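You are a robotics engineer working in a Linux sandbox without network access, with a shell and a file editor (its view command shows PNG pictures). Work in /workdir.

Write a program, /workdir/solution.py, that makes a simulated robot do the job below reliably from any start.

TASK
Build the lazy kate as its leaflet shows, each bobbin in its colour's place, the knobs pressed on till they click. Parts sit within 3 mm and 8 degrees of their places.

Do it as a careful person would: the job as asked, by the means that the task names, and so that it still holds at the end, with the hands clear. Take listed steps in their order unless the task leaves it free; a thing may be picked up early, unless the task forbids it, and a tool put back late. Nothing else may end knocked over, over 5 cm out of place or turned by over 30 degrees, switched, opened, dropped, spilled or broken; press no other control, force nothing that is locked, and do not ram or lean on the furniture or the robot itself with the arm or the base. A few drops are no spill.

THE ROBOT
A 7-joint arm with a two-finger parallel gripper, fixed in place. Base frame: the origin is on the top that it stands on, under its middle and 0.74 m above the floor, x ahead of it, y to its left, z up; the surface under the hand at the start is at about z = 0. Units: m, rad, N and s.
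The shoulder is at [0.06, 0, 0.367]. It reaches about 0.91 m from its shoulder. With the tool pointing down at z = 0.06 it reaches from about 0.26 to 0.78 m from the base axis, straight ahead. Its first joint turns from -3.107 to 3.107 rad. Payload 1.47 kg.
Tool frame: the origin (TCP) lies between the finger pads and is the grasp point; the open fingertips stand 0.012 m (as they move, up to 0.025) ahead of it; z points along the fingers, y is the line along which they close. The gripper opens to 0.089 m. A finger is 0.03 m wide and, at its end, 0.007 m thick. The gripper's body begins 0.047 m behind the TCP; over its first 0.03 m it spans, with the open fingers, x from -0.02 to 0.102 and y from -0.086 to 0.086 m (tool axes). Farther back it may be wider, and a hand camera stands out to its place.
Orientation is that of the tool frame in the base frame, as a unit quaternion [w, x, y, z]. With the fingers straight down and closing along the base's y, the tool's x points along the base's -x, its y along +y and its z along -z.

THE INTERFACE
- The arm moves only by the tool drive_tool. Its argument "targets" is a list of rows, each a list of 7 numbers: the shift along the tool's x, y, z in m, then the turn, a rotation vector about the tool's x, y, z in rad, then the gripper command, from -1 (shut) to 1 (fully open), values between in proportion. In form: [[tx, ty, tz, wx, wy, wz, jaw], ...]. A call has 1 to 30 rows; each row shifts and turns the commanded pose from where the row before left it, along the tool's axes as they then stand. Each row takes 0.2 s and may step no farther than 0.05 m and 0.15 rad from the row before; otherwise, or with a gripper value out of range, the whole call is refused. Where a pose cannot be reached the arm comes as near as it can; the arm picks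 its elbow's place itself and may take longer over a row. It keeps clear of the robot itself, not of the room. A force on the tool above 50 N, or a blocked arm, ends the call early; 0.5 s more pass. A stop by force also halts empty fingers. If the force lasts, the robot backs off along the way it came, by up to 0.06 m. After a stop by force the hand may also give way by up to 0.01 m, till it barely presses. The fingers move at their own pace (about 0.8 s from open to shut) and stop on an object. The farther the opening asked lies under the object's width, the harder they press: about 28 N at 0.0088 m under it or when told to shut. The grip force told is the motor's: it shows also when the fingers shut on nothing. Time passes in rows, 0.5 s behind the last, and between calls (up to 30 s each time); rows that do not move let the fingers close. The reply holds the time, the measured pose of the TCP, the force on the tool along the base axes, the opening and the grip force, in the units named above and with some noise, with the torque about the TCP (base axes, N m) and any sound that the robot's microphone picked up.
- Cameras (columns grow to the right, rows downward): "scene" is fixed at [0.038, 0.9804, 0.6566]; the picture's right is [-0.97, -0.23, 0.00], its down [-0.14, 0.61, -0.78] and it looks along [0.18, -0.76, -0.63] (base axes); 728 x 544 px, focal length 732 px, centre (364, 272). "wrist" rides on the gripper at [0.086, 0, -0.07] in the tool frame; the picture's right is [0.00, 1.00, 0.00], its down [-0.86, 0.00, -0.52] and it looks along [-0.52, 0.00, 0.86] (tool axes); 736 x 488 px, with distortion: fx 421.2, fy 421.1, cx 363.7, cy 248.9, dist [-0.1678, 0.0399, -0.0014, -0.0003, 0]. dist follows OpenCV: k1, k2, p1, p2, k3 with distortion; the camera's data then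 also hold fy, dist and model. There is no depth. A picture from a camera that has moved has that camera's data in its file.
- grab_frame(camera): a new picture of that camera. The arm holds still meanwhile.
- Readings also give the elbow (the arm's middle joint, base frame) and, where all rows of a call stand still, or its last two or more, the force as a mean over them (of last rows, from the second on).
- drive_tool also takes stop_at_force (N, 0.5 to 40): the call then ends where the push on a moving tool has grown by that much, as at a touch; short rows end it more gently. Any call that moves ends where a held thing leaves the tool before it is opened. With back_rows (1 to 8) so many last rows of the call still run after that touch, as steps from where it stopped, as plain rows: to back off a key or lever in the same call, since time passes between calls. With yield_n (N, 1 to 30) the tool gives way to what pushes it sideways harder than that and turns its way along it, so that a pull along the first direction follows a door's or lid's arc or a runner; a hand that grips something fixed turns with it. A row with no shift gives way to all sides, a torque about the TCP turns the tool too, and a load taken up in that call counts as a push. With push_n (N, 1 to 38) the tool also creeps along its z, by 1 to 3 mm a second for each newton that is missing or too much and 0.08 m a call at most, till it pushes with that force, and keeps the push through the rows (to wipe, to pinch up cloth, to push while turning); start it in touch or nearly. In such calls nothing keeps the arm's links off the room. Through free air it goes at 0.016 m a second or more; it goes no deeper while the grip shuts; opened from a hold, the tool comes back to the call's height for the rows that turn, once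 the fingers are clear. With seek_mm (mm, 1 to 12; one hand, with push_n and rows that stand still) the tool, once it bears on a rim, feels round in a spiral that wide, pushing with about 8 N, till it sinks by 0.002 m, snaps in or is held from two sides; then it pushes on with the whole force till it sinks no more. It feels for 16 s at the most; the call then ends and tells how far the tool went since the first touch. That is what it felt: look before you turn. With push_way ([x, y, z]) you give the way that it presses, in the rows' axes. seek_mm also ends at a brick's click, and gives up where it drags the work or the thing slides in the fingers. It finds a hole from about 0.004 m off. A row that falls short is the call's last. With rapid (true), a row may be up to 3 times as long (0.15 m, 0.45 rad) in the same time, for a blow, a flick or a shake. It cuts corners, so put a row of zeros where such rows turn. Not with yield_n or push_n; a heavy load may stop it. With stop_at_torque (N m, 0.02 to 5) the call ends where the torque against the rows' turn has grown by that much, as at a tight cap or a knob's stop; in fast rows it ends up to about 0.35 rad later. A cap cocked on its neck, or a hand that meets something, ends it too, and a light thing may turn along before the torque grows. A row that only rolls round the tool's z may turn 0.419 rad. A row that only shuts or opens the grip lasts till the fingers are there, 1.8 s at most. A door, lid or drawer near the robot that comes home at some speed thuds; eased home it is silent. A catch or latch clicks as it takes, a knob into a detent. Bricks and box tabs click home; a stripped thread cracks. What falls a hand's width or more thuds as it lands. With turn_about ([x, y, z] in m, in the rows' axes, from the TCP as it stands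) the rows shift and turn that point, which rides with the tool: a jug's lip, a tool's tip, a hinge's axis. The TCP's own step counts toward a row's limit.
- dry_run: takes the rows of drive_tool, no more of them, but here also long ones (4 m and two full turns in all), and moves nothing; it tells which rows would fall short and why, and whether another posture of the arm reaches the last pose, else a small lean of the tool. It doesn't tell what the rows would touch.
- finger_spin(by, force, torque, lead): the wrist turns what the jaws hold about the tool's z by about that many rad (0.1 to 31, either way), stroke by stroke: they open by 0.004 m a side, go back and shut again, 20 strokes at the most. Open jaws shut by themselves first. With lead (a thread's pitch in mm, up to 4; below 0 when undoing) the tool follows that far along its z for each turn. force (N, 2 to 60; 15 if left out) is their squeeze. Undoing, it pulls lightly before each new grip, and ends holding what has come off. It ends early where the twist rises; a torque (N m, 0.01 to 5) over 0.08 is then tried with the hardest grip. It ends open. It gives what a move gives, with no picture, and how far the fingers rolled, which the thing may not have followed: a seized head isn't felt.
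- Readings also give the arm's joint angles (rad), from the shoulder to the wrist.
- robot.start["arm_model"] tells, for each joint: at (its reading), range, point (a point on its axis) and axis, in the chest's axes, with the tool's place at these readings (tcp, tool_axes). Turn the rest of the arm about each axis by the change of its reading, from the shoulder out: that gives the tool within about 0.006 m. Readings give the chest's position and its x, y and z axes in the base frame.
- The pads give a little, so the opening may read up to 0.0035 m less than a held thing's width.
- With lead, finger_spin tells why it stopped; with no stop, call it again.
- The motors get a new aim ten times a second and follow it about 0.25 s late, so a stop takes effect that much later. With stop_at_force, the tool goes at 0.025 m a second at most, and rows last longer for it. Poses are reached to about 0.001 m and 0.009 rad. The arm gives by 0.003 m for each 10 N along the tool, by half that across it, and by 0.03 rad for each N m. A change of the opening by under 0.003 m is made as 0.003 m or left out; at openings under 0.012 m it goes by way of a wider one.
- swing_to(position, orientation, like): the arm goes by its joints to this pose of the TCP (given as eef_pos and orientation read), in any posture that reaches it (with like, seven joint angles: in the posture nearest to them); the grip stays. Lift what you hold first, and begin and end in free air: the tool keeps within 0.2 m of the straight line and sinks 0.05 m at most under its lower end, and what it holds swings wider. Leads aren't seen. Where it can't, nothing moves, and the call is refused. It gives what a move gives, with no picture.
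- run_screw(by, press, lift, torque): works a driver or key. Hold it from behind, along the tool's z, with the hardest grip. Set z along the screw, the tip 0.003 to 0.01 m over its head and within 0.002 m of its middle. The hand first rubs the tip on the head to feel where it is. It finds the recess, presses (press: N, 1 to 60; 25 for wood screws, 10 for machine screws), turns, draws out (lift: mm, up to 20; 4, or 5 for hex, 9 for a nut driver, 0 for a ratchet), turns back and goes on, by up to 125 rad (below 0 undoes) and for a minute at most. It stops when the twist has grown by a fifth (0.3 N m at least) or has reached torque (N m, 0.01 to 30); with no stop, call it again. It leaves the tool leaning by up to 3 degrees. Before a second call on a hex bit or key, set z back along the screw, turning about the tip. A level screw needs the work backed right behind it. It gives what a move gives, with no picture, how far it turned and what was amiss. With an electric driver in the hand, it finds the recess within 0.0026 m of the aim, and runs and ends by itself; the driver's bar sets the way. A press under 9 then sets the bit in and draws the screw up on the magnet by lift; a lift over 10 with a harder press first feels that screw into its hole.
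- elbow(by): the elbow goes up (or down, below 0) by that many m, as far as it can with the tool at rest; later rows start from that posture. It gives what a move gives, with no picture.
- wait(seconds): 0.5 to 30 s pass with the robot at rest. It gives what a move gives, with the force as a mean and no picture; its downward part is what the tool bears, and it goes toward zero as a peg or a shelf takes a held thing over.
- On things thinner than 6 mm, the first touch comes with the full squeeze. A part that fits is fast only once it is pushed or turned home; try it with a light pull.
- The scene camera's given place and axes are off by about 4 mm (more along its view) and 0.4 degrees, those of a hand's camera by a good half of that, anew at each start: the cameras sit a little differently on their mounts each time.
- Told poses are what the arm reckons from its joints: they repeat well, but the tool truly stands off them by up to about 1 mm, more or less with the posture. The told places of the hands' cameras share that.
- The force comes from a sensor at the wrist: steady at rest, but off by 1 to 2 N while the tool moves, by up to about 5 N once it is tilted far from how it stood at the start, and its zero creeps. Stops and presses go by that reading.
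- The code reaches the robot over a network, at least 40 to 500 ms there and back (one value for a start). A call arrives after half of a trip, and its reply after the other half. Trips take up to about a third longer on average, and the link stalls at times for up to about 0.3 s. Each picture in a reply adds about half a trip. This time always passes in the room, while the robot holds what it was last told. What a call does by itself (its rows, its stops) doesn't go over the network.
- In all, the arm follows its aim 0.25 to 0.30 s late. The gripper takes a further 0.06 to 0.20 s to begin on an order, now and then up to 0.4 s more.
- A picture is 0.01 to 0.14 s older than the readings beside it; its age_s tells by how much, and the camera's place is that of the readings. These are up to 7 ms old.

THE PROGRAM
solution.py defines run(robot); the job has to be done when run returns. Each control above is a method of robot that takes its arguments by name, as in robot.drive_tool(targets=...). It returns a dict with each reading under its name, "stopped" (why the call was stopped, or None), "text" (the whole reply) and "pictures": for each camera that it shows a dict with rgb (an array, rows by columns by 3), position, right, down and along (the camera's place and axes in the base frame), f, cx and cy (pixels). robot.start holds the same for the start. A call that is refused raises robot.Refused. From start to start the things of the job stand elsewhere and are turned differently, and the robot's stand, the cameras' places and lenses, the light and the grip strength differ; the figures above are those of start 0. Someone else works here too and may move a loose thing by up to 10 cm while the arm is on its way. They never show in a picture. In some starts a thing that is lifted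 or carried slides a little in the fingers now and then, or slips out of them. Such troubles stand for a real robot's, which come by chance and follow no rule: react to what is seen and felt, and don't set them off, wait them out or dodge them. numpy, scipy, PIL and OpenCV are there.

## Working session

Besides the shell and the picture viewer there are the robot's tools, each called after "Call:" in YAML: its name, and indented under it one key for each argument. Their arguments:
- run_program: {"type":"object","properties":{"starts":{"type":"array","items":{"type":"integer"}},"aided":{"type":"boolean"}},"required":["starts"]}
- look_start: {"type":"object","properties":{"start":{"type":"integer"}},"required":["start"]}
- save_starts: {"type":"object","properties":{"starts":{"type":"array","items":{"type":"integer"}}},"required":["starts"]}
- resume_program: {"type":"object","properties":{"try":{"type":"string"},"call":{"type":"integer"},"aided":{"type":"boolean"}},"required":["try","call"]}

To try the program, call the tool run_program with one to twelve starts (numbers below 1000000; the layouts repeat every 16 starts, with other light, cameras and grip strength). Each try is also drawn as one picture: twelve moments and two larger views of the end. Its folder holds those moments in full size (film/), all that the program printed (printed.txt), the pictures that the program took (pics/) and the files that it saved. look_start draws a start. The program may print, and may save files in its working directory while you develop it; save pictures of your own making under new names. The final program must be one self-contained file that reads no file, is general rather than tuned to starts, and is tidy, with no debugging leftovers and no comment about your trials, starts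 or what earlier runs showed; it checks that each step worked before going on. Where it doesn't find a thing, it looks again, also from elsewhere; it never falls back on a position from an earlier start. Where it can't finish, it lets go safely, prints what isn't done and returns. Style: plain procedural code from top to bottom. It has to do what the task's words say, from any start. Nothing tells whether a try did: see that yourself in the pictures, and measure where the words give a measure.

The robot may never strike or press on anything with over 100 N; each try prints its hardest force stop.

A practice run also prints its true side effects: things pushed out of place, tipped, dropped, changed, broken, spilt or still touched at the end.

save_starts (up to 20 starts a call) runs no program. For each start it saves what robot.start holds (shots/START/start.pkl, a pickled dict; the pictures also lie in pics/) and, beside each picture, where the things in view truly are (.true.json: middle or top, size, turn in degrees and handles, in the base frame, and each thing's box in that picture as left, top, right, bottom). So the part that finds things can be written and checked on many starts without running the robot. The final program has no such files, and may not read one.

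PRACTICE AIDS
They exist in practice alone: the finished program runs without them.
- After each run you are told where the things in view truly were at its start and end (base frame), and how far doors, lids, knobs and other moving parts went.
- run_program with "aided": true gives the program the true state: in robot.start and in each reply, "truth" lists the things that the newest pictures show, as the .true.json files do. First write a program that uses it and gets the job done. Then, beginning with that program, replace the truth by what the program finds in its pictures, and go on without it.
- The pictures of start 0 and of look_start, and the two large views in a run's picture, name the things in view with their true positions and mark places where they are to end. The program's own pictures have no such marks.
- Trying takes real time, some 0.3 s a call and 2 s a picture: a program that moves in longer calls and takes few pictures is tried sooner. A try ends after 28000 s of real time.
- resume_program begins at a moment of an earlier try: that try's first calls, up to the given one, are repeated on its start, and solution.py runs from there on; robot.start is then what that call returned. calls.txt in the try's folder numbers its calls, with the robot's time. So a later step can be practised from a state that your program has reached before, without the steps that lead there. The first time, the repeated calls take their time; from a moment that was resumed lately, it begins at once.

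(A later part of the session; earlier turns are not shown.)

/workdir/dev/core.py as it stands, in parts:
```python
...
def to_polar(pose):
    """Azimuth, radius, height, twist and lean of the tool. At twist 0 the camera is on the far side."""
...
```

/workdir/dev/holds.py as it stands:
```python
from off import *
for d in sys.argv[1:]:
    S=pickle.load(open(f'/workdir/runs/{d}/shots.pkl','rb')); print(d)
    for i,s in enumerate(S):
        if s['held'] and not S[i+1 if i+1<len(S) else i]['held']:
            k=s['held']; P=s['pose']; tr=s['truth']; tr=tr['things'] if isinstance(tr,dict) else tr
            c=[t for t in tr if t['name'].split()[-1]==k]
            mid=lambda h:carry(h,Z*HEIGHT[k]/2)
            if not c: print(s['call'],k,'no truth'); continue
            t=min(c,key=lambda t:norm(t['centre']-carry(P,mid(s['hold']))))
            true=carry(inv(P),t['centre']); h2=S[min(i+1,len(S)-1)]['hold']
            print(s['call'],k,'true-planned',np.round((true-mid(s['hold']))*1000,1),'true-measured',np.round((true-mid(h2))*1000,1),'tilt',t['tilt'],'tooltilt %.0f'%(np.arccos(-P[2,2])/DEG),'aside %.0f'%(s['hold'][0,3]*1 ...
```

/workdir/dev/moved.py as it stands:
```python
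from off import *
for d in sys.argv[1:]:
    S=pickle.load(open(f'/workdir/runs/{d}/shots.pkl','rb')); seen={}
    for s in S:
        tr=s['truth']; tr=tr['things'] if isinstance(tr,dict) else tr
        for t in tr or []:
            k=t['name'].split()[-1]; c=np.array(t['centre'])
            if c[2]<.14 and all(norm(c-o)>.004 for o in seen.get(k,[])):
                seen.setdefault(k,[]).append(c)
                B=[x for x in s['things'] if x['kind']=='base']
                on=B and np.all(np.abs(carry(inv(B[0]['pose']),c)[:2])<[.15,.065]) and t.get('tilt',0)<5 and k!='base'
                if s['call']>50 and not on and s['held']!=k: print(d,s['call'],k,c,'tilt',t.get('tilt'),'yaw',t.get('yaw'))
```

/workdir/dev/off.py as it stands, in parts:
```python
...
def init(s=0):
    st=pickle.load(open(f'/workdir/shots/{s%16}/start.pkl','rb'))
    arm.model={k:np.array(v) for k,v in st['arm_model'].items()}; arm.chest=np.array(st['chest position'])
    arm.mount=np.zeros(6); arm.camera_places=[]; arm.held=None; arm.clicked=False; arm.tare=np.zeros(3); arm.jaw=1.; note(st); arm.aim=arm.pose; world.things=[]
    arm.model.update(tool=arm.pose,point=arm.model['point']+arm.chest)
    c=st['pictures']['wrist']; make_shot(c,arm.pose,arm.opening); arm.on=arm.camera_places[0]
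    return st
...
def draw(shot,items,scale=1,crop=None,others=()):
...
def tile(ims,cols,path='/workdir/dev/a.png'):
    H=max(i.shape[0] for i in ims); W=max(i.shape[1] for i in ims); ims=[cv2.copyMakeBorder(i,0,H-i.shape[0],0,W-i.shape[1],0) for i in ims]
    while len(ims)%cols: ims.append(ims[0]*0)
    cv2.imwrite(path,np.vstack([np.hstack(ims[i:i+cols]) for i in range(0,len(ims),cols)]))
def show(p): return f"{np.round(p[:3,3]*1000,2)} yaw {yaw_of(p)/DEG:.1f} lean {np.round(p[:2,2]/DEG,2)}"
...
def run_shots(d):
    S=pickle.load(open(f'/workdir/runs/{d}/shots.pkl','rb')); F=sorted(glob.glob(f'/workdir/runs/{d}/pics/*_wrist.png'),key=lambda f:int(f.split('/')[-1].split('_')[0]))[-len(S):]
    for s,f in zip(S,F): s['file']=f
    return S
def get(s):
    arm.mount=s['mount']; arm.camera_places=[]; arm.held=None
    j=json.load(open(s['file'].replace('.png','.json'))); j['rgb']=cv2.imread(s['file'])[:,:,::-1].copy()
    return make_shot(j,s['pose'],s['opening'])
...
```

Call:
run_program:
  starts: [32,33,34,35,36,38,40,41]
  aided: true

```text
start 32: the program ran to its end; ended at 751 s after 391 calls; force stops 0; side effects: none; picture: runs/013_start32/film.png
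truly, at the start (base frame, m): kate base middle [0.273, 0.214, 0.017], turned -99.0 degrees; bobbin rod middle [0.383, -0.024, 0.087], turned -90.0 degrees; leather brake disc middle [0.286, -0.032, 0.01], turned 82.0 degrees; plying bobbin middle [0.374, 0.497, 0.056], turned 43.0 degrees; bobbin rod middle [0.383, -0.094, 0.087], turned -90.0 degrees; leather brake disc middle [0.223, -0.093, 0.01], turned -88.0 degrees; plying bobbin middle [0.192, 0.581, 0.056], turned -93.0 degrees; bobbin rod middle [0.383, -0.164, 0.087], turned -90.0 degrees; leather brake disc middle [0.303, -0.166, 0.01], turned -90.0 degrees; plying bobbin middle [0.188, 0.484, 0.056], turned -68.0 degrees; yarn guide middle [0.337, 0.609, 0.068], turned -78.0 degrees; rod knob middle [0.228, -0.029, 0.019], turned -90.0 degrees; rod knob middle [0.224, -0.155, 0.019], turned 70.0 degrees; lazy kate leaflet middle [0.554, 0.222, 0.133], turned -91.0 degrees; lazy kate tray middle [0.303, -0.094, 0.016], turned -90.0 degrees
truly, at the end (base frame, m): kate base middle [0.273, 0.214, 0.017], turned -99.0 degrees; plying bobbin middle [0.305, 0.304, 0.1], turned 35.0 degrees; plying bobbin middle [0.29, 0.211, 0.1], turned -132.0 degrees; plying bobbin middle [0.275, 0.118, 0.1], turned -120.0 degrees; yarn guide middle [0.23, 0.22, 0.072], turned -99.0 degrees; rod knob middle [0.276, 0.117, 0.167], turned -54.0 degrees; rod knob middle [0.305, 0.305, 0.167], turned 166.0 degrees; rod knob middle [0.29, 0.211, 0.167], turned 95.0 degrees; lazy kate leaflet middle [0.554, 0.222, 0.133], turned -91.0 degrees; lazy kate tray middle [0.303, -0.094, 0.016], turned -90.0 degrees

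start 33: the program ran to its end; ended at 713 s after 364 calls; force stops 0; side effects: none; picture: runs/013_start33/film.png
truly, at the start (base frame, m): kate base middle [0.278, 0.098, 0.017], turned -90.0 degrees; bobbin rod middle [0.364, -0.139, 0.087], turned -89.0 degrees; leather brake disc middle [0.284, -0.139, 0.01], turned -89.0 degrees; plying bobbin middle [0.354, 0.386, 0.056], turned -112.0 degrees; bobbin rod middle [0.365, -0.209, 0.087], turned -89.0 degrees; leather brake disc middle [0.285, -0.211, 0.01], turned -89.0 degrees; plying bobbin middle [0.284, 0.519, 0.056], turned 165.0 degrees; bobbin rod middle [0.367, -0.279, 0.087], turned -89.0 degrees; leather brake disc middle [0.31, -0.277, 0.01], turned 63.0 degrees; plying bobbin middle [0.175, 0.379, 0.056], turned 93.0 degrees; yarn guide middle [0.352, 0.505, 0.068], turned -93.0 degrees; rod knob middle [0.209, -0.148, 0.019], turned -89.0 degrees; rod knob middle [0.223, -0.201, 0.019], turned -14.0 degrees; lazy kate tray middle [0.274, 0.447, 0.015], turned -93.0 degrees
truly, at the end (base frame, m): kate base middle [0.278, 0.098, 0.017], turned -90.0 degrees; plying bobbin middle [0.295, 0.194, 0.1], turned -119.0 degrees; plying bobbin middle [0.296, 0.099, 0.1], turned 136.0 degrees; plying bobbin middle [0.297, 0.004, 0.1], turned 18.0 degrees; yarn guide middle [0.235, 0.098, 0.072], turned -90.0 degrees; rod knob middle [0.297, 0.003, 0.167], turned -43.0 degrees; rod knob middle [0.296, 0.193, 0.167], turned 73.0 degrees; rod knob middle [0.296, 0.098, 0.167], turned -120.0 degrees; lazy kate leaflet middle [0.542, 0.073, 0.133], turned -93.0 degrees; lazy kate tray middle [0.285, -0.211, 0.016], turned -89.0 degrees

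start 34: the program ran to its end; ended at 10 s after 5 calls; force stops 0; side effects: none; picture: runs/013_start34/film.png
truly, at the start (base frame, m): kate base middle [0.291, -0.076, 0.017], turned -131.0 degrees; bobbin rod middle [0.193, -0.337, 0.087], turned -134.0 degrees; leather brake disc middle [0.137, -0.28, 0.01], turned -134.0 degrees; plying bobbin middle [0.557, 0.033, 0.056], turned 168.0 degrees; bobbin rod middle [0.144, -0.387, 0.087], turned -134.0 degrees; leather brake disc middle [0.087, -0.332, 0.01], turned -134.0 degrees; plying bobbin middle [0.546, 0.183, 0.056], turned -135.0 degrees; bobbin rod middle [0.095, -0.438, 0.087], turned -134.0 degrees; leather brake disc middle [0.036, -0.383, 0.01], turned -134.0 degrees; plying bobbin middle [0.501, 0.125, 0.056], turned -135.0 degrees; yarn guide middle [0.636, 0.103, 0.068], turned -135.0 degrees; rod knob middle [0.078, -0.233, 0.019], turned -134.0 degrees; rod knob middle [0.033, -0.28, 0.019], turned -134.0 degrees; rod knob middle [0.019, -0.323, 0.019], turned -42.0 degrees; lazy kate leaflet middle [0.509, -0.271, 0.133], turned -137.0 degrees; lazy kate tray middle [0.539, 0.112, 0.015], turned -135.0 degrees
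truly, at the end (base frame, m): kate base middle [0.291, -0.076, 0.017], turned -131.0 degrees; leather brake disc middle [0.137, -0.28, 0.01], turned -134.0 degrees; plying bobbin middle [0.557, 0.033, 0.056], turned 168.0 degrees; leather brake disc middle [0.087, -0.332, 0.01], turned -134.0 degrees; plying bobbin middle [0.546, 0.183, 0.056], turned -135.0 degrees; bobbin rod middle [0.095, -0.438, 0.087], turned -134.0 degrees; plying bobbin middle [0.501, 0.125, 0.056], turned -135.0 degrees; yarn guide middle [0.636, 0.103, 0.068], turned -135.0 degrees; rod knob middle [0.078, -0.233, 0.019], turned -134.0 degrees
CRASH

start 35: the program ran to its end; ended at 795 s after 363 calls; force stops 0; side effects: none; picture: runs/013_start35/film.png
truly, at the start (base frame, m): kate base middle [0.277, 0.2, 0.017], turned -91.0 degrees; bobbin rod middle [0.376, -0.06, 0.087], turned -103.0 degrees; leather brake disc middle [0.299, -0.04, 0.01], turned -103.0 degrees; plying bobbin middle [0.36, 0.453, 0.056], turned -75.0 degrees; bobbin rod middle [0.36, -0.128, 0.087], turned -103.0 degrees; leather brake disc middle [0.181, -0.145, 0.01], turned -180.0 degrees; plying bobbin middle [0.259, 0.602, 0.056], turned 49.0 degrees; bobbin rod middle [0.343, -0.196, 0.087], turned -103.0 degrees; leather brake disc middle [0.258, -0.157, 0.01], turned -134.0 degrees; plying bobbin middle [0.259, 0.483, 0.056], turned -31.0 degrees; yarn guide middle [0.365, 0.586, 0.068], turned -88.0 degrees; rod knob middle [0.235, -0.067, 0.019], turned 103.0 degrees; rod knob middle [0.189, -0.221, 0.013], turned 100.0 degrees; rod knob middle [0.182, -0.088, 0.019], turned 100.0 degrees; lazy kate tray middle [0.292, 0.522, 0.015], turned -88.0 degrees; lazy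 kate leaflet middle [0.547, 0.21, 0.133], turned -90.0 degrees
truly, at the end (base frame, m): kate base middle [0.277, 0.2, 0.017], turned -91.0 degrees; leather brake disc middle [0.295, 0.199, 0.046], turned -125.0 degrees; plying bobbin middle [0.297, 0.294, 0.1], turned -77.0 degrees; leather brake disc middle [0.293, 0.105, 0.046], turned -121.0 degrees; plying bobbin middle [0.295, 0.199, 0.1], turned 18.0 degrees; leather brake disc middle [0.297, 0.294, 0.046], turned -30.0 degrees; plying bobbin middle [0.292, 0.104, 0.1], turned -78.0 degrees; yarn guide middle [0.234, 0.2, 0.072], turned -92.0 degrees; rod knob middle [0.297, 0.294, 0.167], turned 162.0 degrees; rod knob middle [0.295, 0.199, 0.167], turned -110.0 degrees; rod knob middle [0.293, 0.104, 0.167], turned 157.0 degrees; lazy kate leaflet middle [0.547, 0.21, 0.133], turned -90.0 degrees; lazy kate tray middle [0.282, -0.11, 0.016], turned -103.0 degrees

start 36: the program ran to its end; ended at 736 s after 336 calls; force stops 0; side effects: none; picture: runs/013_start36/film.png
truly, at the start (base frame, m): kate base middle [0.321, -0.075, 0.017], turned -132.0 degrees; bobbin rod middle [0.213, -0.316, 0.087], turned -134.0 degrees; leather brake disc middle [0.158, -0.259, 0.01], turned -134.0 degrees; plying bobbin middle [0.552, 0.084, 0.056], turned -23.0 degrees; bobbin rod middle [0.164, -0.366, 0.087], turned -134.0 degrees; leather brake disc middle [0.107, -0.31, 0.01], turned -134.0 degrees; plying bobbin middle [0.58, 0.194, 0.056], turned -69.0 degrees; bobbin rod middle [0.115, -0.416, 0.087], turned -134.0 degrees; leather brake disc middle [0.061, -0.373, 0.01], turned -68.0 degrees; plying bobbin middle [0.461, 0.183, 0.056], turned -54.0 degrees; yarn guide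 middle [0.642, 0.12, 0.068], turned -140.0 degrees; rod knob middle [0.021, -0.244, 0.019], turned 146.0 degrees; rod knob middle [0.247, -0.371, 0.013], turned -168.0 degrees; rod knob middle [0.292, -0.295, 0.013], turned 62.0 degrees; lazy kate leaflet middle [0.502, -0.277, 0.133], turned -136.0 degrees; lazy kate tray middle [0.107, -0.31, 0.016], turned -134.0 degrees
truly, at the end (base frame, m): kate base middle [0.321, -0.075, 0.017], turned -132.0 degrees; bobbin rod middle [0.334, -0.087, 0.089], turned -88.0 degrees; plying bobbin middle [0.397, -0.017, 0.1], turned -54.0 degrees; bobbin rod middle [0.397, -0.017, 0.089], turned -58.0 degrees; plying bobbin middle [0.333, -0.087, 0.1], turned -93.0 degrees; bobbin rod middle [0.27, -0.158, 0.089], turned -87.0 degrees; leather brake disc middle [0.27, -0.158, 0.046], turned -8.0 degrees; plying bobbin middle [0.58, -0.043, 0.029], turned -54.0 degrees; yarn guide middle [0.642, 0.12, 0.068], turned -140.0 degrees; rod knob middle [0.021, -0.244, 0.019], turned 146.0 degrees; rod knob middle [0.247, -0.371, 0.013], turned -168.0 degrees; rod knob middle [0.292, -0.295, 0.013], turned 62.0 degrees; lazy kate leaflet middle [0.502, -0.277, 0.133], turned -136.0 degrees
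('bobbin', 2) a bobbin slipped out of the fingers
('bobbin', 2) a bobbin was not found
('bobbin', 2) a bobbin was not found
('bobbin', 2) a bobbin was not found

start 38: the program ran to its end; ended at 665 s after 277 calls; force stops 0; side effects: none; picture: runs/013_start38/film.png
truly, at the start (base frame, m): kate base middle [0.282, 0.002, 0.017], turned -83.0 degrees; bobbin rod middle [0.344, -0.22, 0.087], turned -90.0 degrees; leather brake disc middle [0.295, -0.203, 0.01], turned 14.0 degrees; plying bobbin middle [0.384, 0.341, 0.056], turned -174.0 degrees; bobbin rod middle [0.345, -0.29, 0.087], turned -90.0 degrees; leather brake disc middle [0.275, -0.282, 0.01], turned -169.0 degrees; plying bobbin middle [0.301, 0.39, 0.056], turned -104.0 degrees; bobbin rod middle [0.345, -0.36, 0.087], turned -90.0 degrees; leather brake disc middle [0.265, -0.362, 0.01], turned -90.0 degrees; plying bobbin middle [0.224, 0.298, 0.056], turned -151.0 degrees; yarn guide middle [0.389, 0.423, 0.068], turned -92.0 degrees; rod knob middle [0.21, -0.239, 0.019], turned -72.0 degrees; rod knob middle [0.186, -0.31, 0.019], turned 38.0 degrees; rod knob middle [0.186, -0.37, 0.019], turned -123.0 degrees; lazy kate tray middle [0.312, 0.364, 0.015], turned -92.0 degrees
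truly, at the end (base frame, m): kate base middle [0.282, 0.002, 0.017], turned -83.0 degrees; bobbin rod middle [0.299, 0.005, 0.089], turned -38.0 degrees; leather brake disc middle [0.313, -0.211, 0.036], turned 14.0 degrees; plying bobbin middle [0.384, 0.341, 0.056], turned -174.0 degrees; bobbin rod middle [0.287, 0.099, 0.089], turned -23.0 degrees; leather brake disc middle [0.287, 0.098, 0.046], turned -105.0 degrees; plying bobbin middle [0.301, 0.39, 0.056], turned -104.0 degrees; bobbin rod middle [0.312, -0.09, 0.089], turned -68.0 degrees; leather brake disc middle [0.299, 0.005, 0.046], turned -8.0 degrees; plying bobbin middle [0.224, 0.298, 0.056], turned -151.0 degrees; yarn guide middle [0.389, 0.423, 0.068], turned -92.0 degrees; rod knob middle [0.164, -0.258, 0.036], turned -13.0 degrees; rod knob middle [0.194, -0.284, 0.033], turned 33.0 degrees; rod knob middle [0.191, -0.343, 0.023], turned -127.0 degrees; lazy kate leaflet middle [0.547, -0.001, 0.133], turned -88.0 degrees
('disc', 2) a disc slipped out of the fingers
('disc', 2) a disc was not found
('disc', 2) a disc was not found
('disc', 2) a disc was not found

start 40: the program ran to its end; ended at 860 s after 471 calls; force stops 0; side effects: none; picture: runs/013_start40/film.png
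truly, at the start (base frame, m): kate base middle [0.282, 0.112, 0.017], turned -88.0 degrees; bobbin rod middle [0.382, -0.12, 0.087], turned -90.0 degrees; leather brake disc middle [0.302, -0.118, 0.01], turned -90.0 degrees; plying bobbin middle [0.319, 0.424, 0.056], turned -168.0 degrees; bobbin rod middle [0.382, -0.19, 0.087], turned -90.0 degrees; leather brake disc middle [0.302, -0.19, 0.01], turned -90.0 degrees; plying bobbin middle [0.223, 0.484, 0.056], turned -156.0 degrees; bobbin rod middle [0.382, -0.26, 0.087], turned -90.0 degrees; leather brake disc middle [0.302, -0.262, 0.01], turned -90.0 degrees; plying bobbin middle [0.207, 0.394, 0.056], turned -89.0 degrees; yarn guide middle [0.35, 0.509, 0.068], turned -89.0 degrees; rod knob middle [0.227, -0.125, 0.019], turned -90.0 degrees; rod knob middle [0.2, -0.207, 0.019], turned 52.0 degrees; rod knob middle [0.25, -0.259, 0.019], turned 82.0 degrees; lazy kate leaflet middle [0.539, 0.158, 0.133], turned -92.0 degrees; lazy kate tray middle [0.302, -0.19, 0.016], turned -90.0 degrees
truly, at the end (base frame, m): kate base middle [0.282, 0.112, 0.017], turned -88.0 degrees; plying bobbin middle [0.297, 0.208, 0.1], turned -178.0 degrees; plying bobbin middle [0.3, 0.114, 0.1], turned 163.0 degrees; plying bobbin middle [0.303, 0.018, 0.1], turned -162.0 degrees; yarn guide middle [0.24, 0.111, 0.072], turned -88.0 degrees; rod knob middle [0.301, 0.113, 0.167], turned -27.0 degrees; rod knob middle [0.304, 0.018, 0.167], turned 58.0 degrees; rod knob middle [0.297, 0.208, 0.167], turned -168.0 degrees; lazy kate leaflet middle [0.539, 0.158, 0.133], turned -92.0 degrees; lazy kate tray middle [0.302, -0.19, 0.016], turned -90.0 degrees
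('rod', 1) a rod did not go in
('disc', 2) a disc slipped out of the fingers
('disc', 2) a disc is not where it was

start 41: the program ran to its end; ended at 858 s after 393 calls; force stops 0; side effects: none; picture: runs/013_start41/film.png
truly, at the start (base frame, m): kate base middle [0.426, 0.027, 0.017], turned -139.0 degrees; bobbin rod middle [0.321, -0.218, 0.087], turned -139.0 degrees; leather brake disc middle [0.27, -0.156, 0.01], turned -139.0 degrees; plying bobbin middle [0.598, 0.156, 0.056], turned 55.0 degrees; bobbin rod middle [0.268, -0.264, 0.087], turned -139.0 degrees; leather brake disc middle [0.211, -0.189, 0.01], turned -18.0 degrees; plying bobbin middle [0.661, 0.275, 0.056], turned 139.0 degrees; bobbin rod middle [0.215, -0.31, 0.087], turned -139.0 degrees; leather brake disc middle [0.181, -0.272, 0.01], turned -116.0 degrees; plying bobbin middle [0.549, 0.25, 0.056], turned -136.0 degrees; yarn guide middle [0.73, 0.224, 0.068], turned -136.0 degrees; rod knob middle [0.148, -0.144, 0.019], turned -175.0 degrees; rod knob middle [0.081, -0.244, 0.013], turned 118.0 degrees; rod knob middle [0.079, -0.18, 0.019], turned -6.0 degrees; lazy kate leaflet middle [0.638, -0.114, 0.133], turned -136.0 degrees; lazy kate tray middle [0.633, 0.235, 0.015], turned -136.0 degrees
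truly, at the end (base frame, m): kate base middle [0.426, 0.027, 0.017], turned -139.0 degrees; plying bobbin middle [0.509, 0.075, 0.1], turned 51.0 degrees; plying bobbin middle [0.438, 0.013, 0.1], turned 105.0 degrees; plying bobbin middle [0.366, -0.049, 0.1], turned -169.0 degrees; yarn guide middle [0.398, 0.059, 0.072], turned -139.0 degrees; rod knob middle [0.51, 0.075, 0.167], turned -105.0 degrees; rod knob middle [0.438, 0.013, 0.167], turned -109.0 degrees; rod knob middle [0.367, -0.05, 0.167], turned 80.0 degrees; lazy kate leaflet middle [0.638, -0.114, 0.133], turned -136.0 degrees; lazy kate tray middle [0.633, 0.235, 0.015], turned -136.0 degrees; lazy kate tray middle [0.216, -0.203, 0.016], turned -139.0 degrees
```

```bash
cd /workdir; cat runs/013_start34/log.txt; echo; grep -v '^\[[0-9]* [0-9]*s\]   [a-z]' runs/013_start38/log.txt | tail -40; echo; grep -v '^\[[0-9]* [0-9]*s\]   [a-z]' runs/013_start36/log.txt | tail -22
```

```text
[5 8s]   ! drive_tool {'out of reach, approached as far as the arm can': "row 4 (row 4: the arm would meet the robot's body; short by 0.007 m and 0.07 rad)"}
[5 10s] CRASH Traceback (most recent call last):   File "solution.py", line 1290, in run     try: _run(robot)          ~~~~^^^^^^^   File "solution.py", line 1236, in run     survey()     ~~~~~~^^   File "solution.py", line 1286, in survey     _survey(); log('mount', arm.mount * 1000)     ~~~~~~~^^   File "solution.py", line 1170, in survey     find_base()     ~~~~~~~~~^^   File "solution.py", line 801, in find_base     shots = sweep(radius, azimuths)   File "solution.py", line 731, in sweep     travel(pose)     ~~~~~~^^^^^^   File "solution.py", line 502, in travel     drive(stations[:3])     ~~~~~^^^^^^^^^^^^^^   File "solution.py", line 381, in drive     raise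 Trouble("the arm did not get to where it was sent") <run_path>.Trouble: the arm did not get to where it was sent 

[131 305s] hold 0.78 [ 0.1 -0.  -0.2] -0.1 0.78 [ 0.1 -0.  -0.3] -0.1
[131 305s] locate base 0.95 [0.04, -0.16, 0.0]
[131 305s] locate rod 0.75 [-0.11, -0.14, 0.33]
[135 316s] probe True [-0.21, -0.63, -18.17]
[136 318s] down True [-0.64, -1.05, 65.73]
[140 323s] locate disc 0.80 [-0.04, -0.22, 0.27]
[140 323s] STEP ('disc', 1)
[140 323s] plan 0.02
[143 334s] locate disc 0.95 [-0.41, 0.2, 0.0]
[153 349s] hold 0.81 [-0.2 -0.  -0.4] -0.1 0.81 [-0.1 -0.  -0.5] -0.1
[153 349s] locate base 0.96 [-0.16, 0.18, 0.0]
[153 349s] locate rod 0.72 [0.26, 0.26, 0.29]
[156 358s] probe True [-0.71, 0.18, -17.75]
[157 361s] down True [0.07, 0.11, 65.15]
[161 366s] locate disc 0.87 [-0.02, 0.49, -0.41]
[161 366s] STEP ('disc', 2)
[161 366s] plan 3.10
[167 383s] locate disc 0.93 [-0.43, -0.24, 0.0]
[174 399s] TROUBLE a disc slipped out of the fingers
[176 403s] STEP ('disc', 2)
[182 417s] candidates disc [0.28 0.30 0.21 0.20 0.20 0.23 0.18]
[188 432s] candidates disc [0.40 0.39 0.32]
[194 451s] candidates disc [0.27 0.28]
[201 471s] candidates disc [0.38 0.27 0.29 0.28 0.29 0.28]
[207 486s] candidates disc [0.48 0.43 0.37 0.33]
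[207 486s] TROUBLE a disc was not found
[209 493s] STEP ('disc', 2)
[215 508s] candidates disc [0.29 0.23 0.21 0.22 0.20 0.19 0.24]
[221 519s] candidates disc [0.40 0.37 0.33 0.28]
[227 536s] candidates disc [0.27 0.28]
[234 556s] candidates disc [0.35 0.31 0.29 0.28 0.27 0.30]
[240 571s] candidates disc [0.54 0.46 0.37 0.35]
[240 571s] TROUBLE a disc was not found
[242 578s] STEP ('disc', 2)
[248 593s] candidates disc [0.27 0.29 0.21 0.20 0.21 0.21 0.19]
[254 604s] candidates disc [0.40 0.38 0.33 0.30]
[261 623s] candidates disc [0.30 0.28]
[268 643s] candidates disc [0.37 0.31 0.29 0.26 0.28 0.29]
[274 658s] candidates disc [0.53 0.44 0.40]
[274 658s] TROUBLE a disc was not found

[231 465s] TROUBLE a bobbin slipped out of the fingers
[233 468s] STEP ('bobbin', 2)
[239 480s] candidates bobbin [0.21 0.20 0.18 0.20 0.18]
[245 495s] candidates bobbin [0.23 0.19]
[251 511s] candidates bobbin [0.22 0.24 0.21]
[258 532s] candidates bobbin [0.21 0.21]
[264 548s] candidates bobbin [0.31 0.28 0.24 0.22]
[264 548s] TROUBLE a bobbin was not found
[266 557s] STEP ('bobbin', 2)
[272 569s] candidates bobbin [0.21 0.21 0.20 0.20]
[278 583s] candidates bobbin [0.22 0.18]
[284 602s] candidates bobbin [0.23 0.22 0.21]
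[291 622s] candidates bobbin [0.24 0.20 0.19]
[297 638s] candidates bobbin [0.29 0.26 0.23]
[297 638s] TROUBLE a bobbin was not found
[299 647s] STEP ('bobbin', 2)
[305 659s] candidates bobbin [0.21 0.21 0.19 0.18]
[311 673s] candidates bobbin [0.21]
[317 690s] candidates bobbin [0.25 0.25 0.21]
[324 710s] candidates bobbin [0.25 0.23 0.21 0.18]
[330 727s] candidates bobbin [0.30 0.24 0.26 0.22]
[330 727s] TROUBLE a bobbin was not found
```

View /workdir/runs/013_start38/film.png

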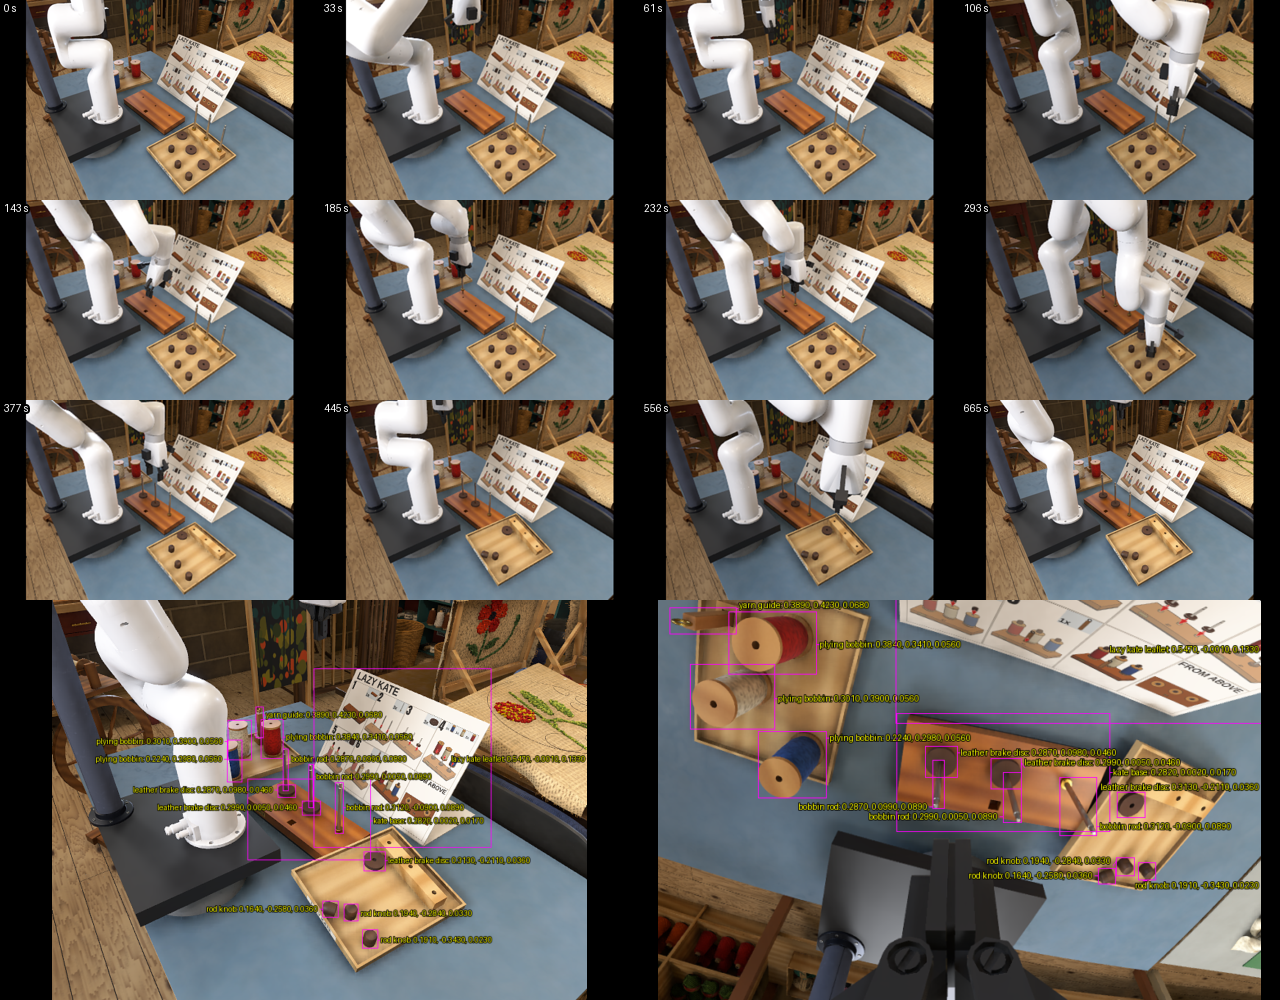

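```bash
cd /workdir; sed -n 160,178p runs/013_start38/calls.txt | cut -c1-400; ls runs/013_start38/ runs/013_start38/pics | head -120 | tr '\n' ' '; grep '^\[[0-9]* [0-9]*s\]   [a-z]' runs/013_start38/log.txt
```

```text
160 366.0 s drive_tool
161 366.3 s grab_frame
162 376.8 s drive_tool
163 378.4 s swing_to
164 379.7 s swing_to
165 381.4 s swing_to
166 382.6 s drive_tool
167 382.9 s grab_frame
168 384.3 s drive_tool
169 386.3 s drive_tool
170 387.6 s drive_tool
171 393.9 s drive_tool
172 395.6 s drive_tool
173 397.1 s drive_tool
174 398.9 s swing_to
175 400.8 s drive_tool
176 402.6 s swing_to
177 405.3 s swing_to
178 405.6 s grab_frame
runs/013_start38/: calls.txt film film.png log.txt pics printed.txt shots.pkl solution.py  runs/013_start38/pics: 000_scene.json 000_scene.png 000_wrist.json 000_wrist.png 004_wrist.json 004_wrist.png 006_wrist.json 006_wrist.png 008_wrist.json 008_wrist.png 012_wrist.json 012_wrist.png 015_wrist.json 015_wrist.png 017_wrist.json 017_wrist.png 020_wrist.json 020_wrist.png 022_wrist.json 022_wrist.png 025_wrist.json 025_wrist.png 027_wrist.json 027_wrist.png 031_wrist.json 031_wrist.png 033_wrist.json 033_wrist.png 036_wrist.json 036_wrist.png 039_wrist.json 039_wrist.png 041_wrist.json 041_wrist.png 044_wrist.json 044_wrist.png 047_wrist.json 047_wrist.png 050_wrist.json 050_wrist.png 053_wrist.json 053_wrist.png 055_wrist.json 055_wrist.png 058_wrist.json 058_wrist.png 060_wrist.json 060_wrist.png 063_wrist.json 063_wrist.png 065_wrist.json 065_wrist.png 070_wrist.json 070_wrist.png 082_wrist.json 082_wrist.png 084_wrist.json 084_wrist.png 098_wrist.json 098_wrist.png 100_wrist.json 100_wrist.png 110_wrist.json 110_wrist.png 112_wrist.json 112_wrist.png 120_wrist.json 120_wrist.png 122_wrist.json 122_wrist.png 133_wrist.json 133_wrist.png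 136_wrist.json 136_wrist.png 144_wrist.json 144_wrist.png 148_wrist.json 148_wrist.png 157_wrist.json 157_wrist.png 159_wrist.json 159_wrist.png 169_wrist.json 169_wrist.png 173_wrist.json 173_wrist.png 181_wrist.json 181_wrist.png 184_wrist.json 184_wrist.png 192_wrist.json 192_wrist.png 199_wrist.json 199_wrist.png 211_wrist.json 211_wrist.png 213_wrist.json 213_wrist.png 215_wrist.json 215_wrist.png 218_wrist.json 218_wrist.png 220_wrist.json 220_wrist.png 222_wrist.json 222_wrist.png 224_wrist.json 224_wrist.png 227_wrist.json [131 305s]   rod top [-0.03, -0.42, 0.33]
[153 349s]   rod top [0.18, -0.07, 0.29]
```

```bash
cd /workdir/dev; cat > t20.py <<'E'
from off import *
init(6)
S=run_shots('013_start38')
ims=[]
for s in S:
    if s['call'] in (143,167,178,180): 
        sh=get(s); ims.append(draw(sh,[(t['kind'],t['pose']) for t in s['things'] if t['kind'] in('rack','tray','disc')]))
        print(s['call'],s['file'],s['opening'],to_polar(s['pose']))
tile(ims,2)
s=[s for s in S if s['call']==178][0]; print(s['hold']); 
for t in s['things']: print(t['kind'],show(t['pose']))
E
python3 t20.py
```

```text
143 /workdir/runs/013_start38/pics/173_wrist.png 0.0616 [-1.05755548  0.41588331  0.0592      0.24944607  0.0019598  -0.00401959]
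167 /workdir/runs/013_start38/pics/199_wrist.png 0.0616 [-0.71485454  0.30998879  0.0596     -0.71885454  0.00200399 -0.00199599]
178 /workdir/runs/013_start38/pics/211_wrist.png 0.0 [-6.39593826e-01  2.96882266e-01  2.28100000e-01  1.21499661e+00
 -3.99999733e-04 -2.79999813e-03]
180 /workdir/runs/013_start38/pics/213_wrist.png 0.0 [-0.48603193  0.33567317  0.2285      0.14419084 -0.00380209  0.00123938]
[[ 9.99990000e-01  4.00197599e-03 -1.99598802e-03 -1.38058408e-05]
 [ 3.99797601e-03 -9.99990000e-01 -2.00398798e-03  0.00000000e+00]
 [-2.00398798e-03  1.99598802e-03 -9.99996000e-01  2.55001450e-02]
 [ 0.00000000e+00  0.00000000e+00  0.00000000e+00  1.00000000e+00]]
base [280.06   2.46   0.  ] yaw -82.6 lean [0. 0.]
leaflet [449.41  -4.84   0.  ] yaw -87.7 lean [0. 0.]
tray [311.   363.68   0.  ] yaw 87.8 lean [0. 0.]
holder [388.23 422.72   6.  ] yaw 87.7 lean [0. 0.]
guide [388.23 422.72  10.  ] yaw 87.7 lean [0. 0.]
bobbin [222.95 297.89   6.  ] yaw 0.0 lean [0. 0.]
bobbin [383.08 340.74   6.  ] yaw 0.0 lean [0. 0.]
bobbin [299.68 390.01   6.  ] yaw 0.0 lean [0. 0.]
tray [ 263.36 -290.06    0.  ] yaw 90.3 lean [0. 0.]
rack [ 343.68 -289.43    6.  ] yaw 90.3 lean [0. 0.]
rod [310.2  -89.41  12.  ] yaw 112.4 lean [0. 0.]
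rod [285.63  98.99  12.  ] yaw 157.4 lean [0. 0.]
rod [297.91   4.79  12.  ] yaw 142.4 lean [0. 0.]
disc [297.91   4.79  42.  ] yaw 82.4 lean [0. 0.]
disc [285.63  98.99  42.  ] yaw 67.4 lean [0. 0.]
knob [ 209.14 -238.13    6.  ] yaw 0.0 lean [0. 0.]
knob [ 185.01 -369.38    6.  ] yaw 0.0 lean [0. 0.]
knob [ 184.56 -309.31    6.  ] yaw 0.0 lean [0. 0.]
```

View /workdir/dev/a.png

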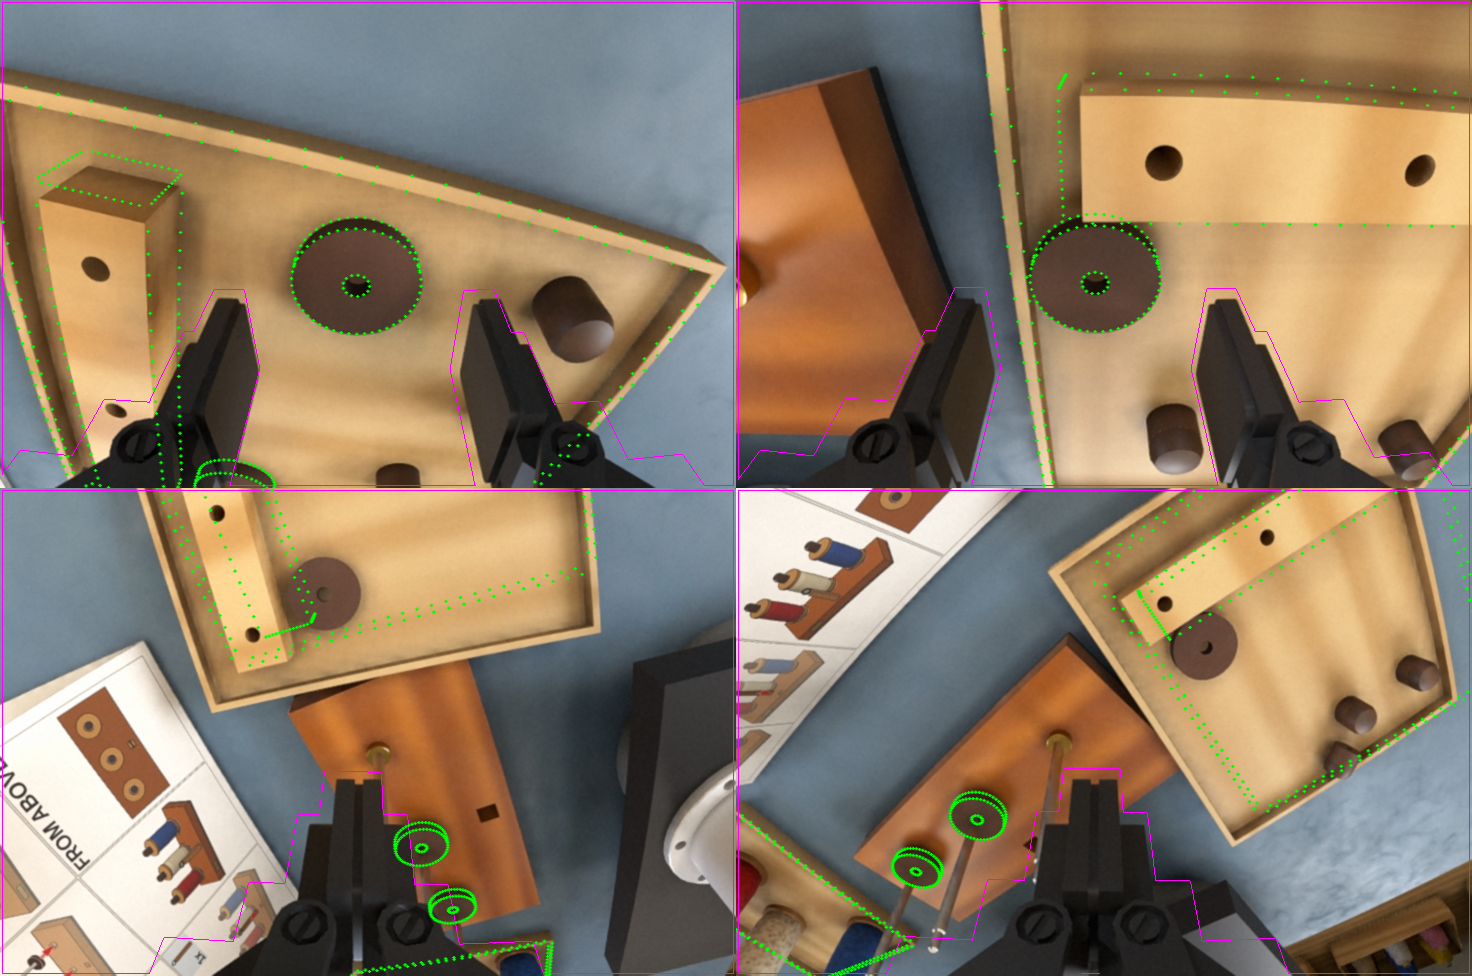

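```bash
cd /workdir; grep -v '^\[[0-9]* [0-9]*s\]   [a-z]' runs/013_start40/log.txt | sed -n 8,95p | cut -c1-200; echo; grep -v '^\[[0-9]* [0-9]*s\]   [a-z]' runs/013_start36/log.txt | grep -B6 -A1 slipped; sed -n 222,233p runs/013_start36/calls.txt; cd dev; python3 holds.py 013_start40 013_start36
```

```text
[38 109s] candidates disc [0.93 0.93 0.90 0.31 0.27 0.26 0.25 0.25]
[38 109s] candidates knob [0.92 0.91 0.89]
[50 146s] mount [-1.21, -1.43, 0.45, -4.0, 1.51, -0.51]
[50 146s]    base [281.59, 113.6, 0.0] -87.88
[50 146s]    leaflet [441.53, 163.38, 0.0] -92.35
[50 146s]    tray [275.01, 447.07, 0.0] 91.35
[50 146s]    holder [348.6, 510.91, 6.0] 90.73
[50 146s]    guide [348.6, 510.91, 10.0] 90.73
[50 146s]    bobbin [317.55, 424.92, 6.0] 0.00
[50 146s]    bobbin [222.0, 485.77, 6.0] 0.00
[50 146s]    bobbin [206.09, 395.31, 6.0] 0.00
[50 146s]    tray [300.98, -189.47, 0.0] 89.97
[50 146s]    rack [381.03, -189.55, 6.0] 90.01
[50 146s]    rod [381.04, -259.55, 10.0] 90.01
[50 146s]    rod [381.03, -189.55, 10.0] 90.01
[50 146s]    rod [381.01, -119.55, 10.0] 90.01
[50 146s]    disc [301.12, -117.43, 6.0] 0.00
[50 146s]    disc [301.12, -189.5, 6.0] 0.00
[50 146s]    disc [301.09, -261.46, 6.0] 0.00
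[50 146s]    knob [248.93, -258.41, 6.0] 0.00
[50 146s]    knob [226.03, -124.34, 6.0] 0.00
[50 146s]    knob [199.03, -206.34, 6.0] 0.00
[50 146s] STEP ('rod', 0)
[50 146s] plan 0.00
[53 153s] locate rod 0.76 [0.06, 0.53, 0.0]
[64 171s] hold 0.78 [ 0.7 -1.1  0.2] -0.3 0.72 [-1.1 -1.1  4. ] -0.9
[64 171s] locate base 0.95 [-0.06, -0.01, 0.0]
[68 180s] probe False [1.11, 1.0, -0.44]
[72 185s] probe False [0.71, 0.4, -1.04]
[76 191s] probe True [0.31, 0.7, -17.54]
[77 192s] down False [0.88, 0.77, -0.24]
[80 196s] locate rod 0.77 [-0.02, -0.19, 0.19]
[80 196s] STEP ('rod', 1)
[80 196s] plan 0.01
[82 199s] locate rod 0.75 [-0.02, 0.49, 0.0]
[93 217s] hold 0.78 [ 0.5 -0.7  0.1] -0.4 0.71 [-1.2 -0.7  3.4] -1.2
[93 217s] locate base 0.96 [-0.01, -0.08, 0.0]
[97 225s] probe False [0.22, 0.72, -0.38]
[100 229s] probe False [-0.05, 0.26, 0.02]
[104 234s] probe False [-0.35, -0.84, 0.12]
[108 238s] probe False [-0.19, 0.09, -0.08]
[112 243s] probe False [0.05, 0.36, -0.18]
[116 248s] probe False [0.25, -0.24, -0.18]
[120 253s] probe False [-2.09, 0.29, -0.28]
[123 256s] probe False [1.36, 0.09, -0.18]
[126 260s] probe False [-0.68, 0.62, -0.38]
[129 264s] probe False [0.88, -0.75, -0.28]
[133 268s] probe False [-0.98, -0.88, -0.28]
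[137 273s] probe False [0.98, 1.35, -0.38]
[138 274s] TROUBLE a rod did not go in
[140 277s] STEP ('rod', 1)
[144 282s] hold 0.58 [-5.1 -0.9 -0. ] -0.2 0.69 [-11.6  -1.    2.1] -6.7
[144 282s] locate base 0.95 [0.22, 0.26, 0.0]
[148 291s] probe False [0.19, 0.15, -3.41]
[152 296s] probe False [1.18, 0.73, -1.3]
[156 302s] probe True [0.39, 0.03, -17.5]
[157 304s] down False [0.96, 0.37, -0.28]
[160 307s] locate rod 0.72 [-0.22, -0.07, 0.38]
[160 307s] STEP ('rod', 2)
[160 307s] plan 0.00
[162 311s] locate rod 0.75 [0.1, 0.57, 0.0]
[173 329s] hold 0.77 [ 1.7 -0.9  0.1] -0.3 0.74 [ 0.6 -0.9  2.3] -0.9
[173 329s] locate base 0.95 [-0.27, -0.21, 0.0]
[176 338s] probe True [0.56, -0.2, -18.08]
[177 339s] down False [1.81, -0.28, 0.04]
[180 343s] locate rod 0.68 [-0.13, -0.11, 0.74]
[180 343s] STEP ('disc', 0)
[180 343s] plan 0.01
[184 351s] locate disc 0.94 [0.1, 0.41, 0.0]
[195 367s] hold 0.86 [ 1.  -1.1 -0.4] -0.2 0.86 [ 1.1 -1.1 -0.4] -0.1
[195 367s] locate base 0.93 [0.13, -0.05, 0.0]
[195 367s] locate rod 0.72 [-0.09, -0.02, 0.1]
[199 376s] probe True [0.36, -0.13, -17.55]
[200 379s] down True [0.92, 0.27, 65.35]
[204 384s] locate disc 0.79 [-0.11, 0.09, -0.14]
[204 384s] STEP ('disc', 1)
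[204 384s] plan 0.23
[208 391s] locate disc 0.92 [0.18, 0.65, 0.0]
[218 405s] hold 0.82 [ 0.9 -1.1 -0.1] -0.1 0.82 [ 0.9 -1.1 -0.1] -0.2
[218 405s] locate base 0.93 [-0.05, -0.03, 0.0]
[218 405s] locate rod 0.72 [-0.08, 0.17, 0.07]
[221 414s] probe True [0.42, -0.17, -17.78]
[222 417s] down True [-0.22, -0.4, 65.42]
[226 421s] locate disc 0.81 [-0.12, -0.19, 0.26]
[226 421s] STEP ('disc', 2)
[226 421s] plan 2.01
[230 430s] locate disc 0.90 [0.42, 0.37, 0.0]
[236 437s]   ! drive_tool {'stopped in row 4': 'the held thing left the tool; the commanded pose is now the measured one'}

[218 444s] down False [0.45, -0.94, 0.43]
[221 448s] locate bobbin 0.76 [-1.19, -0.21, 0.45]
[221 448s] STEP ('bobbin', 2)
[221 448s] plan 0.01
[224 452s] locate bobbin 0.83 [0.09, -0.14, 0.0]
[231 463s]   ! swing_to {'heard': 'thud'}
[231 465s] TROUBLE a bobbin slipped out of the fingers
[233 468s] STEP ('bobbin', 2)
222 450.7 s swing_to
223 451.9 s swing_to
224 452.1 s grab_frame
225 454.2 s drive_tool
226 456.9 s drive_tool
227 458.1 s drive_tool
228 459.2 s drive_tool
229 461.2 s drive_tool
230 462.7 s drive_tool
231 464.8 s swing_to
232 466.6 s drive_tool
233 468.5 s drive_tool
013_start40
64 rod true-planned [ 0.8 -0.   0.1] true-measured [-0.3  1.  -0.1] tilt 0 tooltilt 0 aside 0 open 8.0
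144 rod true-planned [-2.3  1.1 -0.5] true-measured [ 0.   1.1 -0.5] tilt 6 tooltilt 0 aside 1 open 8.0
173 rod true-planned [ 2.1 -0.5 -0. ] true-measured [-0.1  0.5 -0.1] tilt 0 tooltilt 0 aside -1 open 8.0
195 disc true-planned [ 1.7 -0.2 -0.6] true-measured [ 0.7  0.8 -0.2] tilt 0 tooltilt 0 aside -0 open 42.4
218 disc true-planned [ 0.8 -0.2  0. ] true-measured [-0.1  0.9  0.1] tilt 0 tooltilt 0 aside -0 open 42.4
269 disc true-planned [ 1.2  0.1 -0.2] true-measured [ 0.1  1.1 -0. ] tilt 0 tooltilt 0 aside 0 open 43.6
291 bobbin true-planned [-0.1  0.1  3.7] true-measured [1.  1.  0.8] tilt 0 tooltilt 0 aside 0 open 55.6
312 bobbin true-planned [-0.2  0.2 -0.3] true-measured [ 0.7  0.8 -0.2] tilt 0 tooltilt 0 aside -0 open 56.8
332 bobbin true-planned [-0.3 -0.7 -0.7] true-measured [ 0.7  0.4 -0.1] tilt 0 tooltilt 0 aside -0 open 56.0
353 knob true-planned [ 1.  -0.  -0.5] true-measured [ 1.   1.1 -1. ] tilt 0 tooltilt 0 aside 0 open 23.6
389 knob true-planned [ 0.7 -0.1  0.2] true-measured [ 0.9  1.1 -0.3] tilt 0 tooltilt 5 aside 2 open 23.6
421 knob true-planned [0.1 0.4 0.1] true-measured [ 0.2  1.3 -0.4] tilt 0 tooltilt 0 aside 1 open 23.6
454 guide true-planned [ 1.9  0.6 -0.3] true-measured [2.  1.5 0. ] tilt 0 tooltilt 5 aside 7 open 17.2
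013_start36
66 rod true-planned [-0.1 -0.5 -0.1] true-measured [-0.  -1.4 -0.4] tilt 0 tooltilt 0 aside -0 open 8.0
86 rod true-planned [ 1.5 -0.7  0.5] true-measured [ 0.9 -1.6  0.4] tilt 0 tooltilt 0 aside -0 open 8.0
106 rod true-planned [ 0.4  0.1 -0.6] true-measured [ 0.9 -0.8 -0.7] tilt 0 tooltilt 0 aside -1 open 8.0
128 disc true-planned [ 0.  -0.4 -4.3] true-measured [ 0.8 -1.5  0.9] tilt 0 tooltilt 0 aside -0 open 42.4
151 disc true-planned [-0.6 -0.5  0.3] true-measured [ 1.2 -1.6  0.4] tilt 0 tooltilt 0 aside -0 open 42.4
172 disc true-planned [-1.   0.2  0.1] true-measured [ 1.  -0.9  0.4] tilt 0 tooltilt 0 aside 0 open 43.6
194 bobbin true-planned [ 2.1 -0.2 -0. ] true-measured [ 1.4 -1.1  0.2] tilt 0 tooltilt nan aside 0 open 57.2
213 bobbin true-planned [ 1.5 -0.5 -0.1] true-measured [ 0.6 -1.3  0.1] tilt 0 tooltilt 0 aside 0 open 56.8/workdir/dev/holds.py:12: RuntimeWarning: invalid value encountered in arccos
  print(s['call'],k,'true-planned',np.round((true-mid(s['hold']))*1000,1),'true-measured',np.round((true-mid(h2))*1000,1),'tilt',t['tilt'],'tooltilt %.0f'%(np.arccos(-P[2,2])/DEG),'aside %.0f'%(s['hold'][0,3]*1000),'open %.1f'%(s['opening']*1000))
```

```bash
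cd /workdir; for s in 32 33 35 41; do echo == $s; grep -E 'probe False|TROUBLE|refused|other posture|  ! ' runs/013_start$s/log.txt | cut -c1-170; done; cd dev; python3 moved.py 013_start32 013_start33 013_start35 013_start36 013_start40 013_start41
```

```text
== 32
[7 10s] refused it found no way there; nothing moved
[28 86s] refused it found no way there; nothing moved
[70 188s] probe False [0.66, -1.09, -0.45]
[285 567s]   ! drive_tool {'heard': 'snap'}
[289 584s] other posture [-1.12, -0.01, 0.0, 3.05, -0.0, 0.1, 1.5] [-0.84, -0.02, -0.29, 3.06, -0.04, 0.1, 1.53]
[313 620s]   ! drive_tool {'heard': 'snap'}
[340 669s]   ! drive_tool {'heard': 'snap'}
[359 708s] probe False [0.99, -0.22, -0.58]
[363 713s] probe False [-0.49, 0.09, -0.88]
[367 718s] probe False [0.31, 0.59, -0.18]
[370 722s] probe False [0.39, -0.52, -0.58]
[373 726s] probe False [-0.69, -0.31, -1.68]
[377 731s] probe False [0.01, 1.69, -0.68]
== 33
[8 16s] refused it found no way there; nothing moved
[29 89s] refused it found no way there; nothing moved
[31 93s] refused it found no way there; nothing moved
[262 531s] probe False [0.27, -0.22, -2.88]
[274 547s]   ! drive_tool {'heard': 'snap'}
[292 583s] probe False [0.23, 0.2, -1.9]
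[303 598s]   ! drive_tool {'heard': 'snap'}
[323 636s]   ! drive_tool {'heard': 'snap'}
[345 683s] refused it found no way there; nothing moved
== 35
[7 15s] refused it found no way there; nothing moved
[29 97s] refused it found no way there; nothing moved
[31 102s] refused it found no way there; nothing moved
[164 386s] other posture [-0.9, -0.02, 0.02, 3.06, -0.22, 0.27, -0.13] [-0.72, -0.02, -0.16, 3.06, -0.23, 0.27, -0.12]
[274 610s]   ! drive_tool {'heard': 'snap'}
[302 673s]   ! drive_tool {'heard': 'snap'}
[321 719s] probe False [0.41, -0.21, -1.99]
[326 725s]   ! drive_tool {'heard': 'snap'}
== 41
[7 11s] refused it found no way there; nothing moved
[28 89s] refused it found no way there; nothing moved
[30 94s] refused it found no way there; nothing moved
[86 227s] probe False [0.78, -0.43, -0.14]
[127 303s] other posture [0.28, 0.04, 0.0, 2.34, 0.0, 0.76, 0.08] [0.06, 0.04, 0.22, 2.34, -0.01, 0.76, 0.09]
[266 592s] probe False [0.51, 0.48, -1.51]
[278 610s]   ! drive_tool {'heard': 'snap'}
[299 677s]   ! drive_tool {'heard': 'snap'}
[331 757s]   ! drive_tool {'heard': 'snap'}
[351 800s] probe False [0.08, -0.32, 1.91]
[355 805s] probe False [0.11, -0.93, -0.2]
[358 809s] probe False [-0.49, 0.27, -1.2]
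[362 814s] probe False [-0.05, -0.16, -0.9]
[366 819s] probe False [1.43, 0.11, -0.1]
[369 823s] probe False [0.13, -0.09, -0.7]
[373 829s] probe False [-0.37, 0.21, -1.3]
[376 833s] probe False [0.23, 0.91, -0.4]
013_start35 279 cloth [ 0.13  -0.63   0.026] tilt None yaw None
013_start36 235 bobbin [ 0.58  -0.043  0.029] tilt 90 yaw -54.0
013_start40 248 disc [ 0.3   -0.181  0.01 ] tilt 0 yaw -95.0
```

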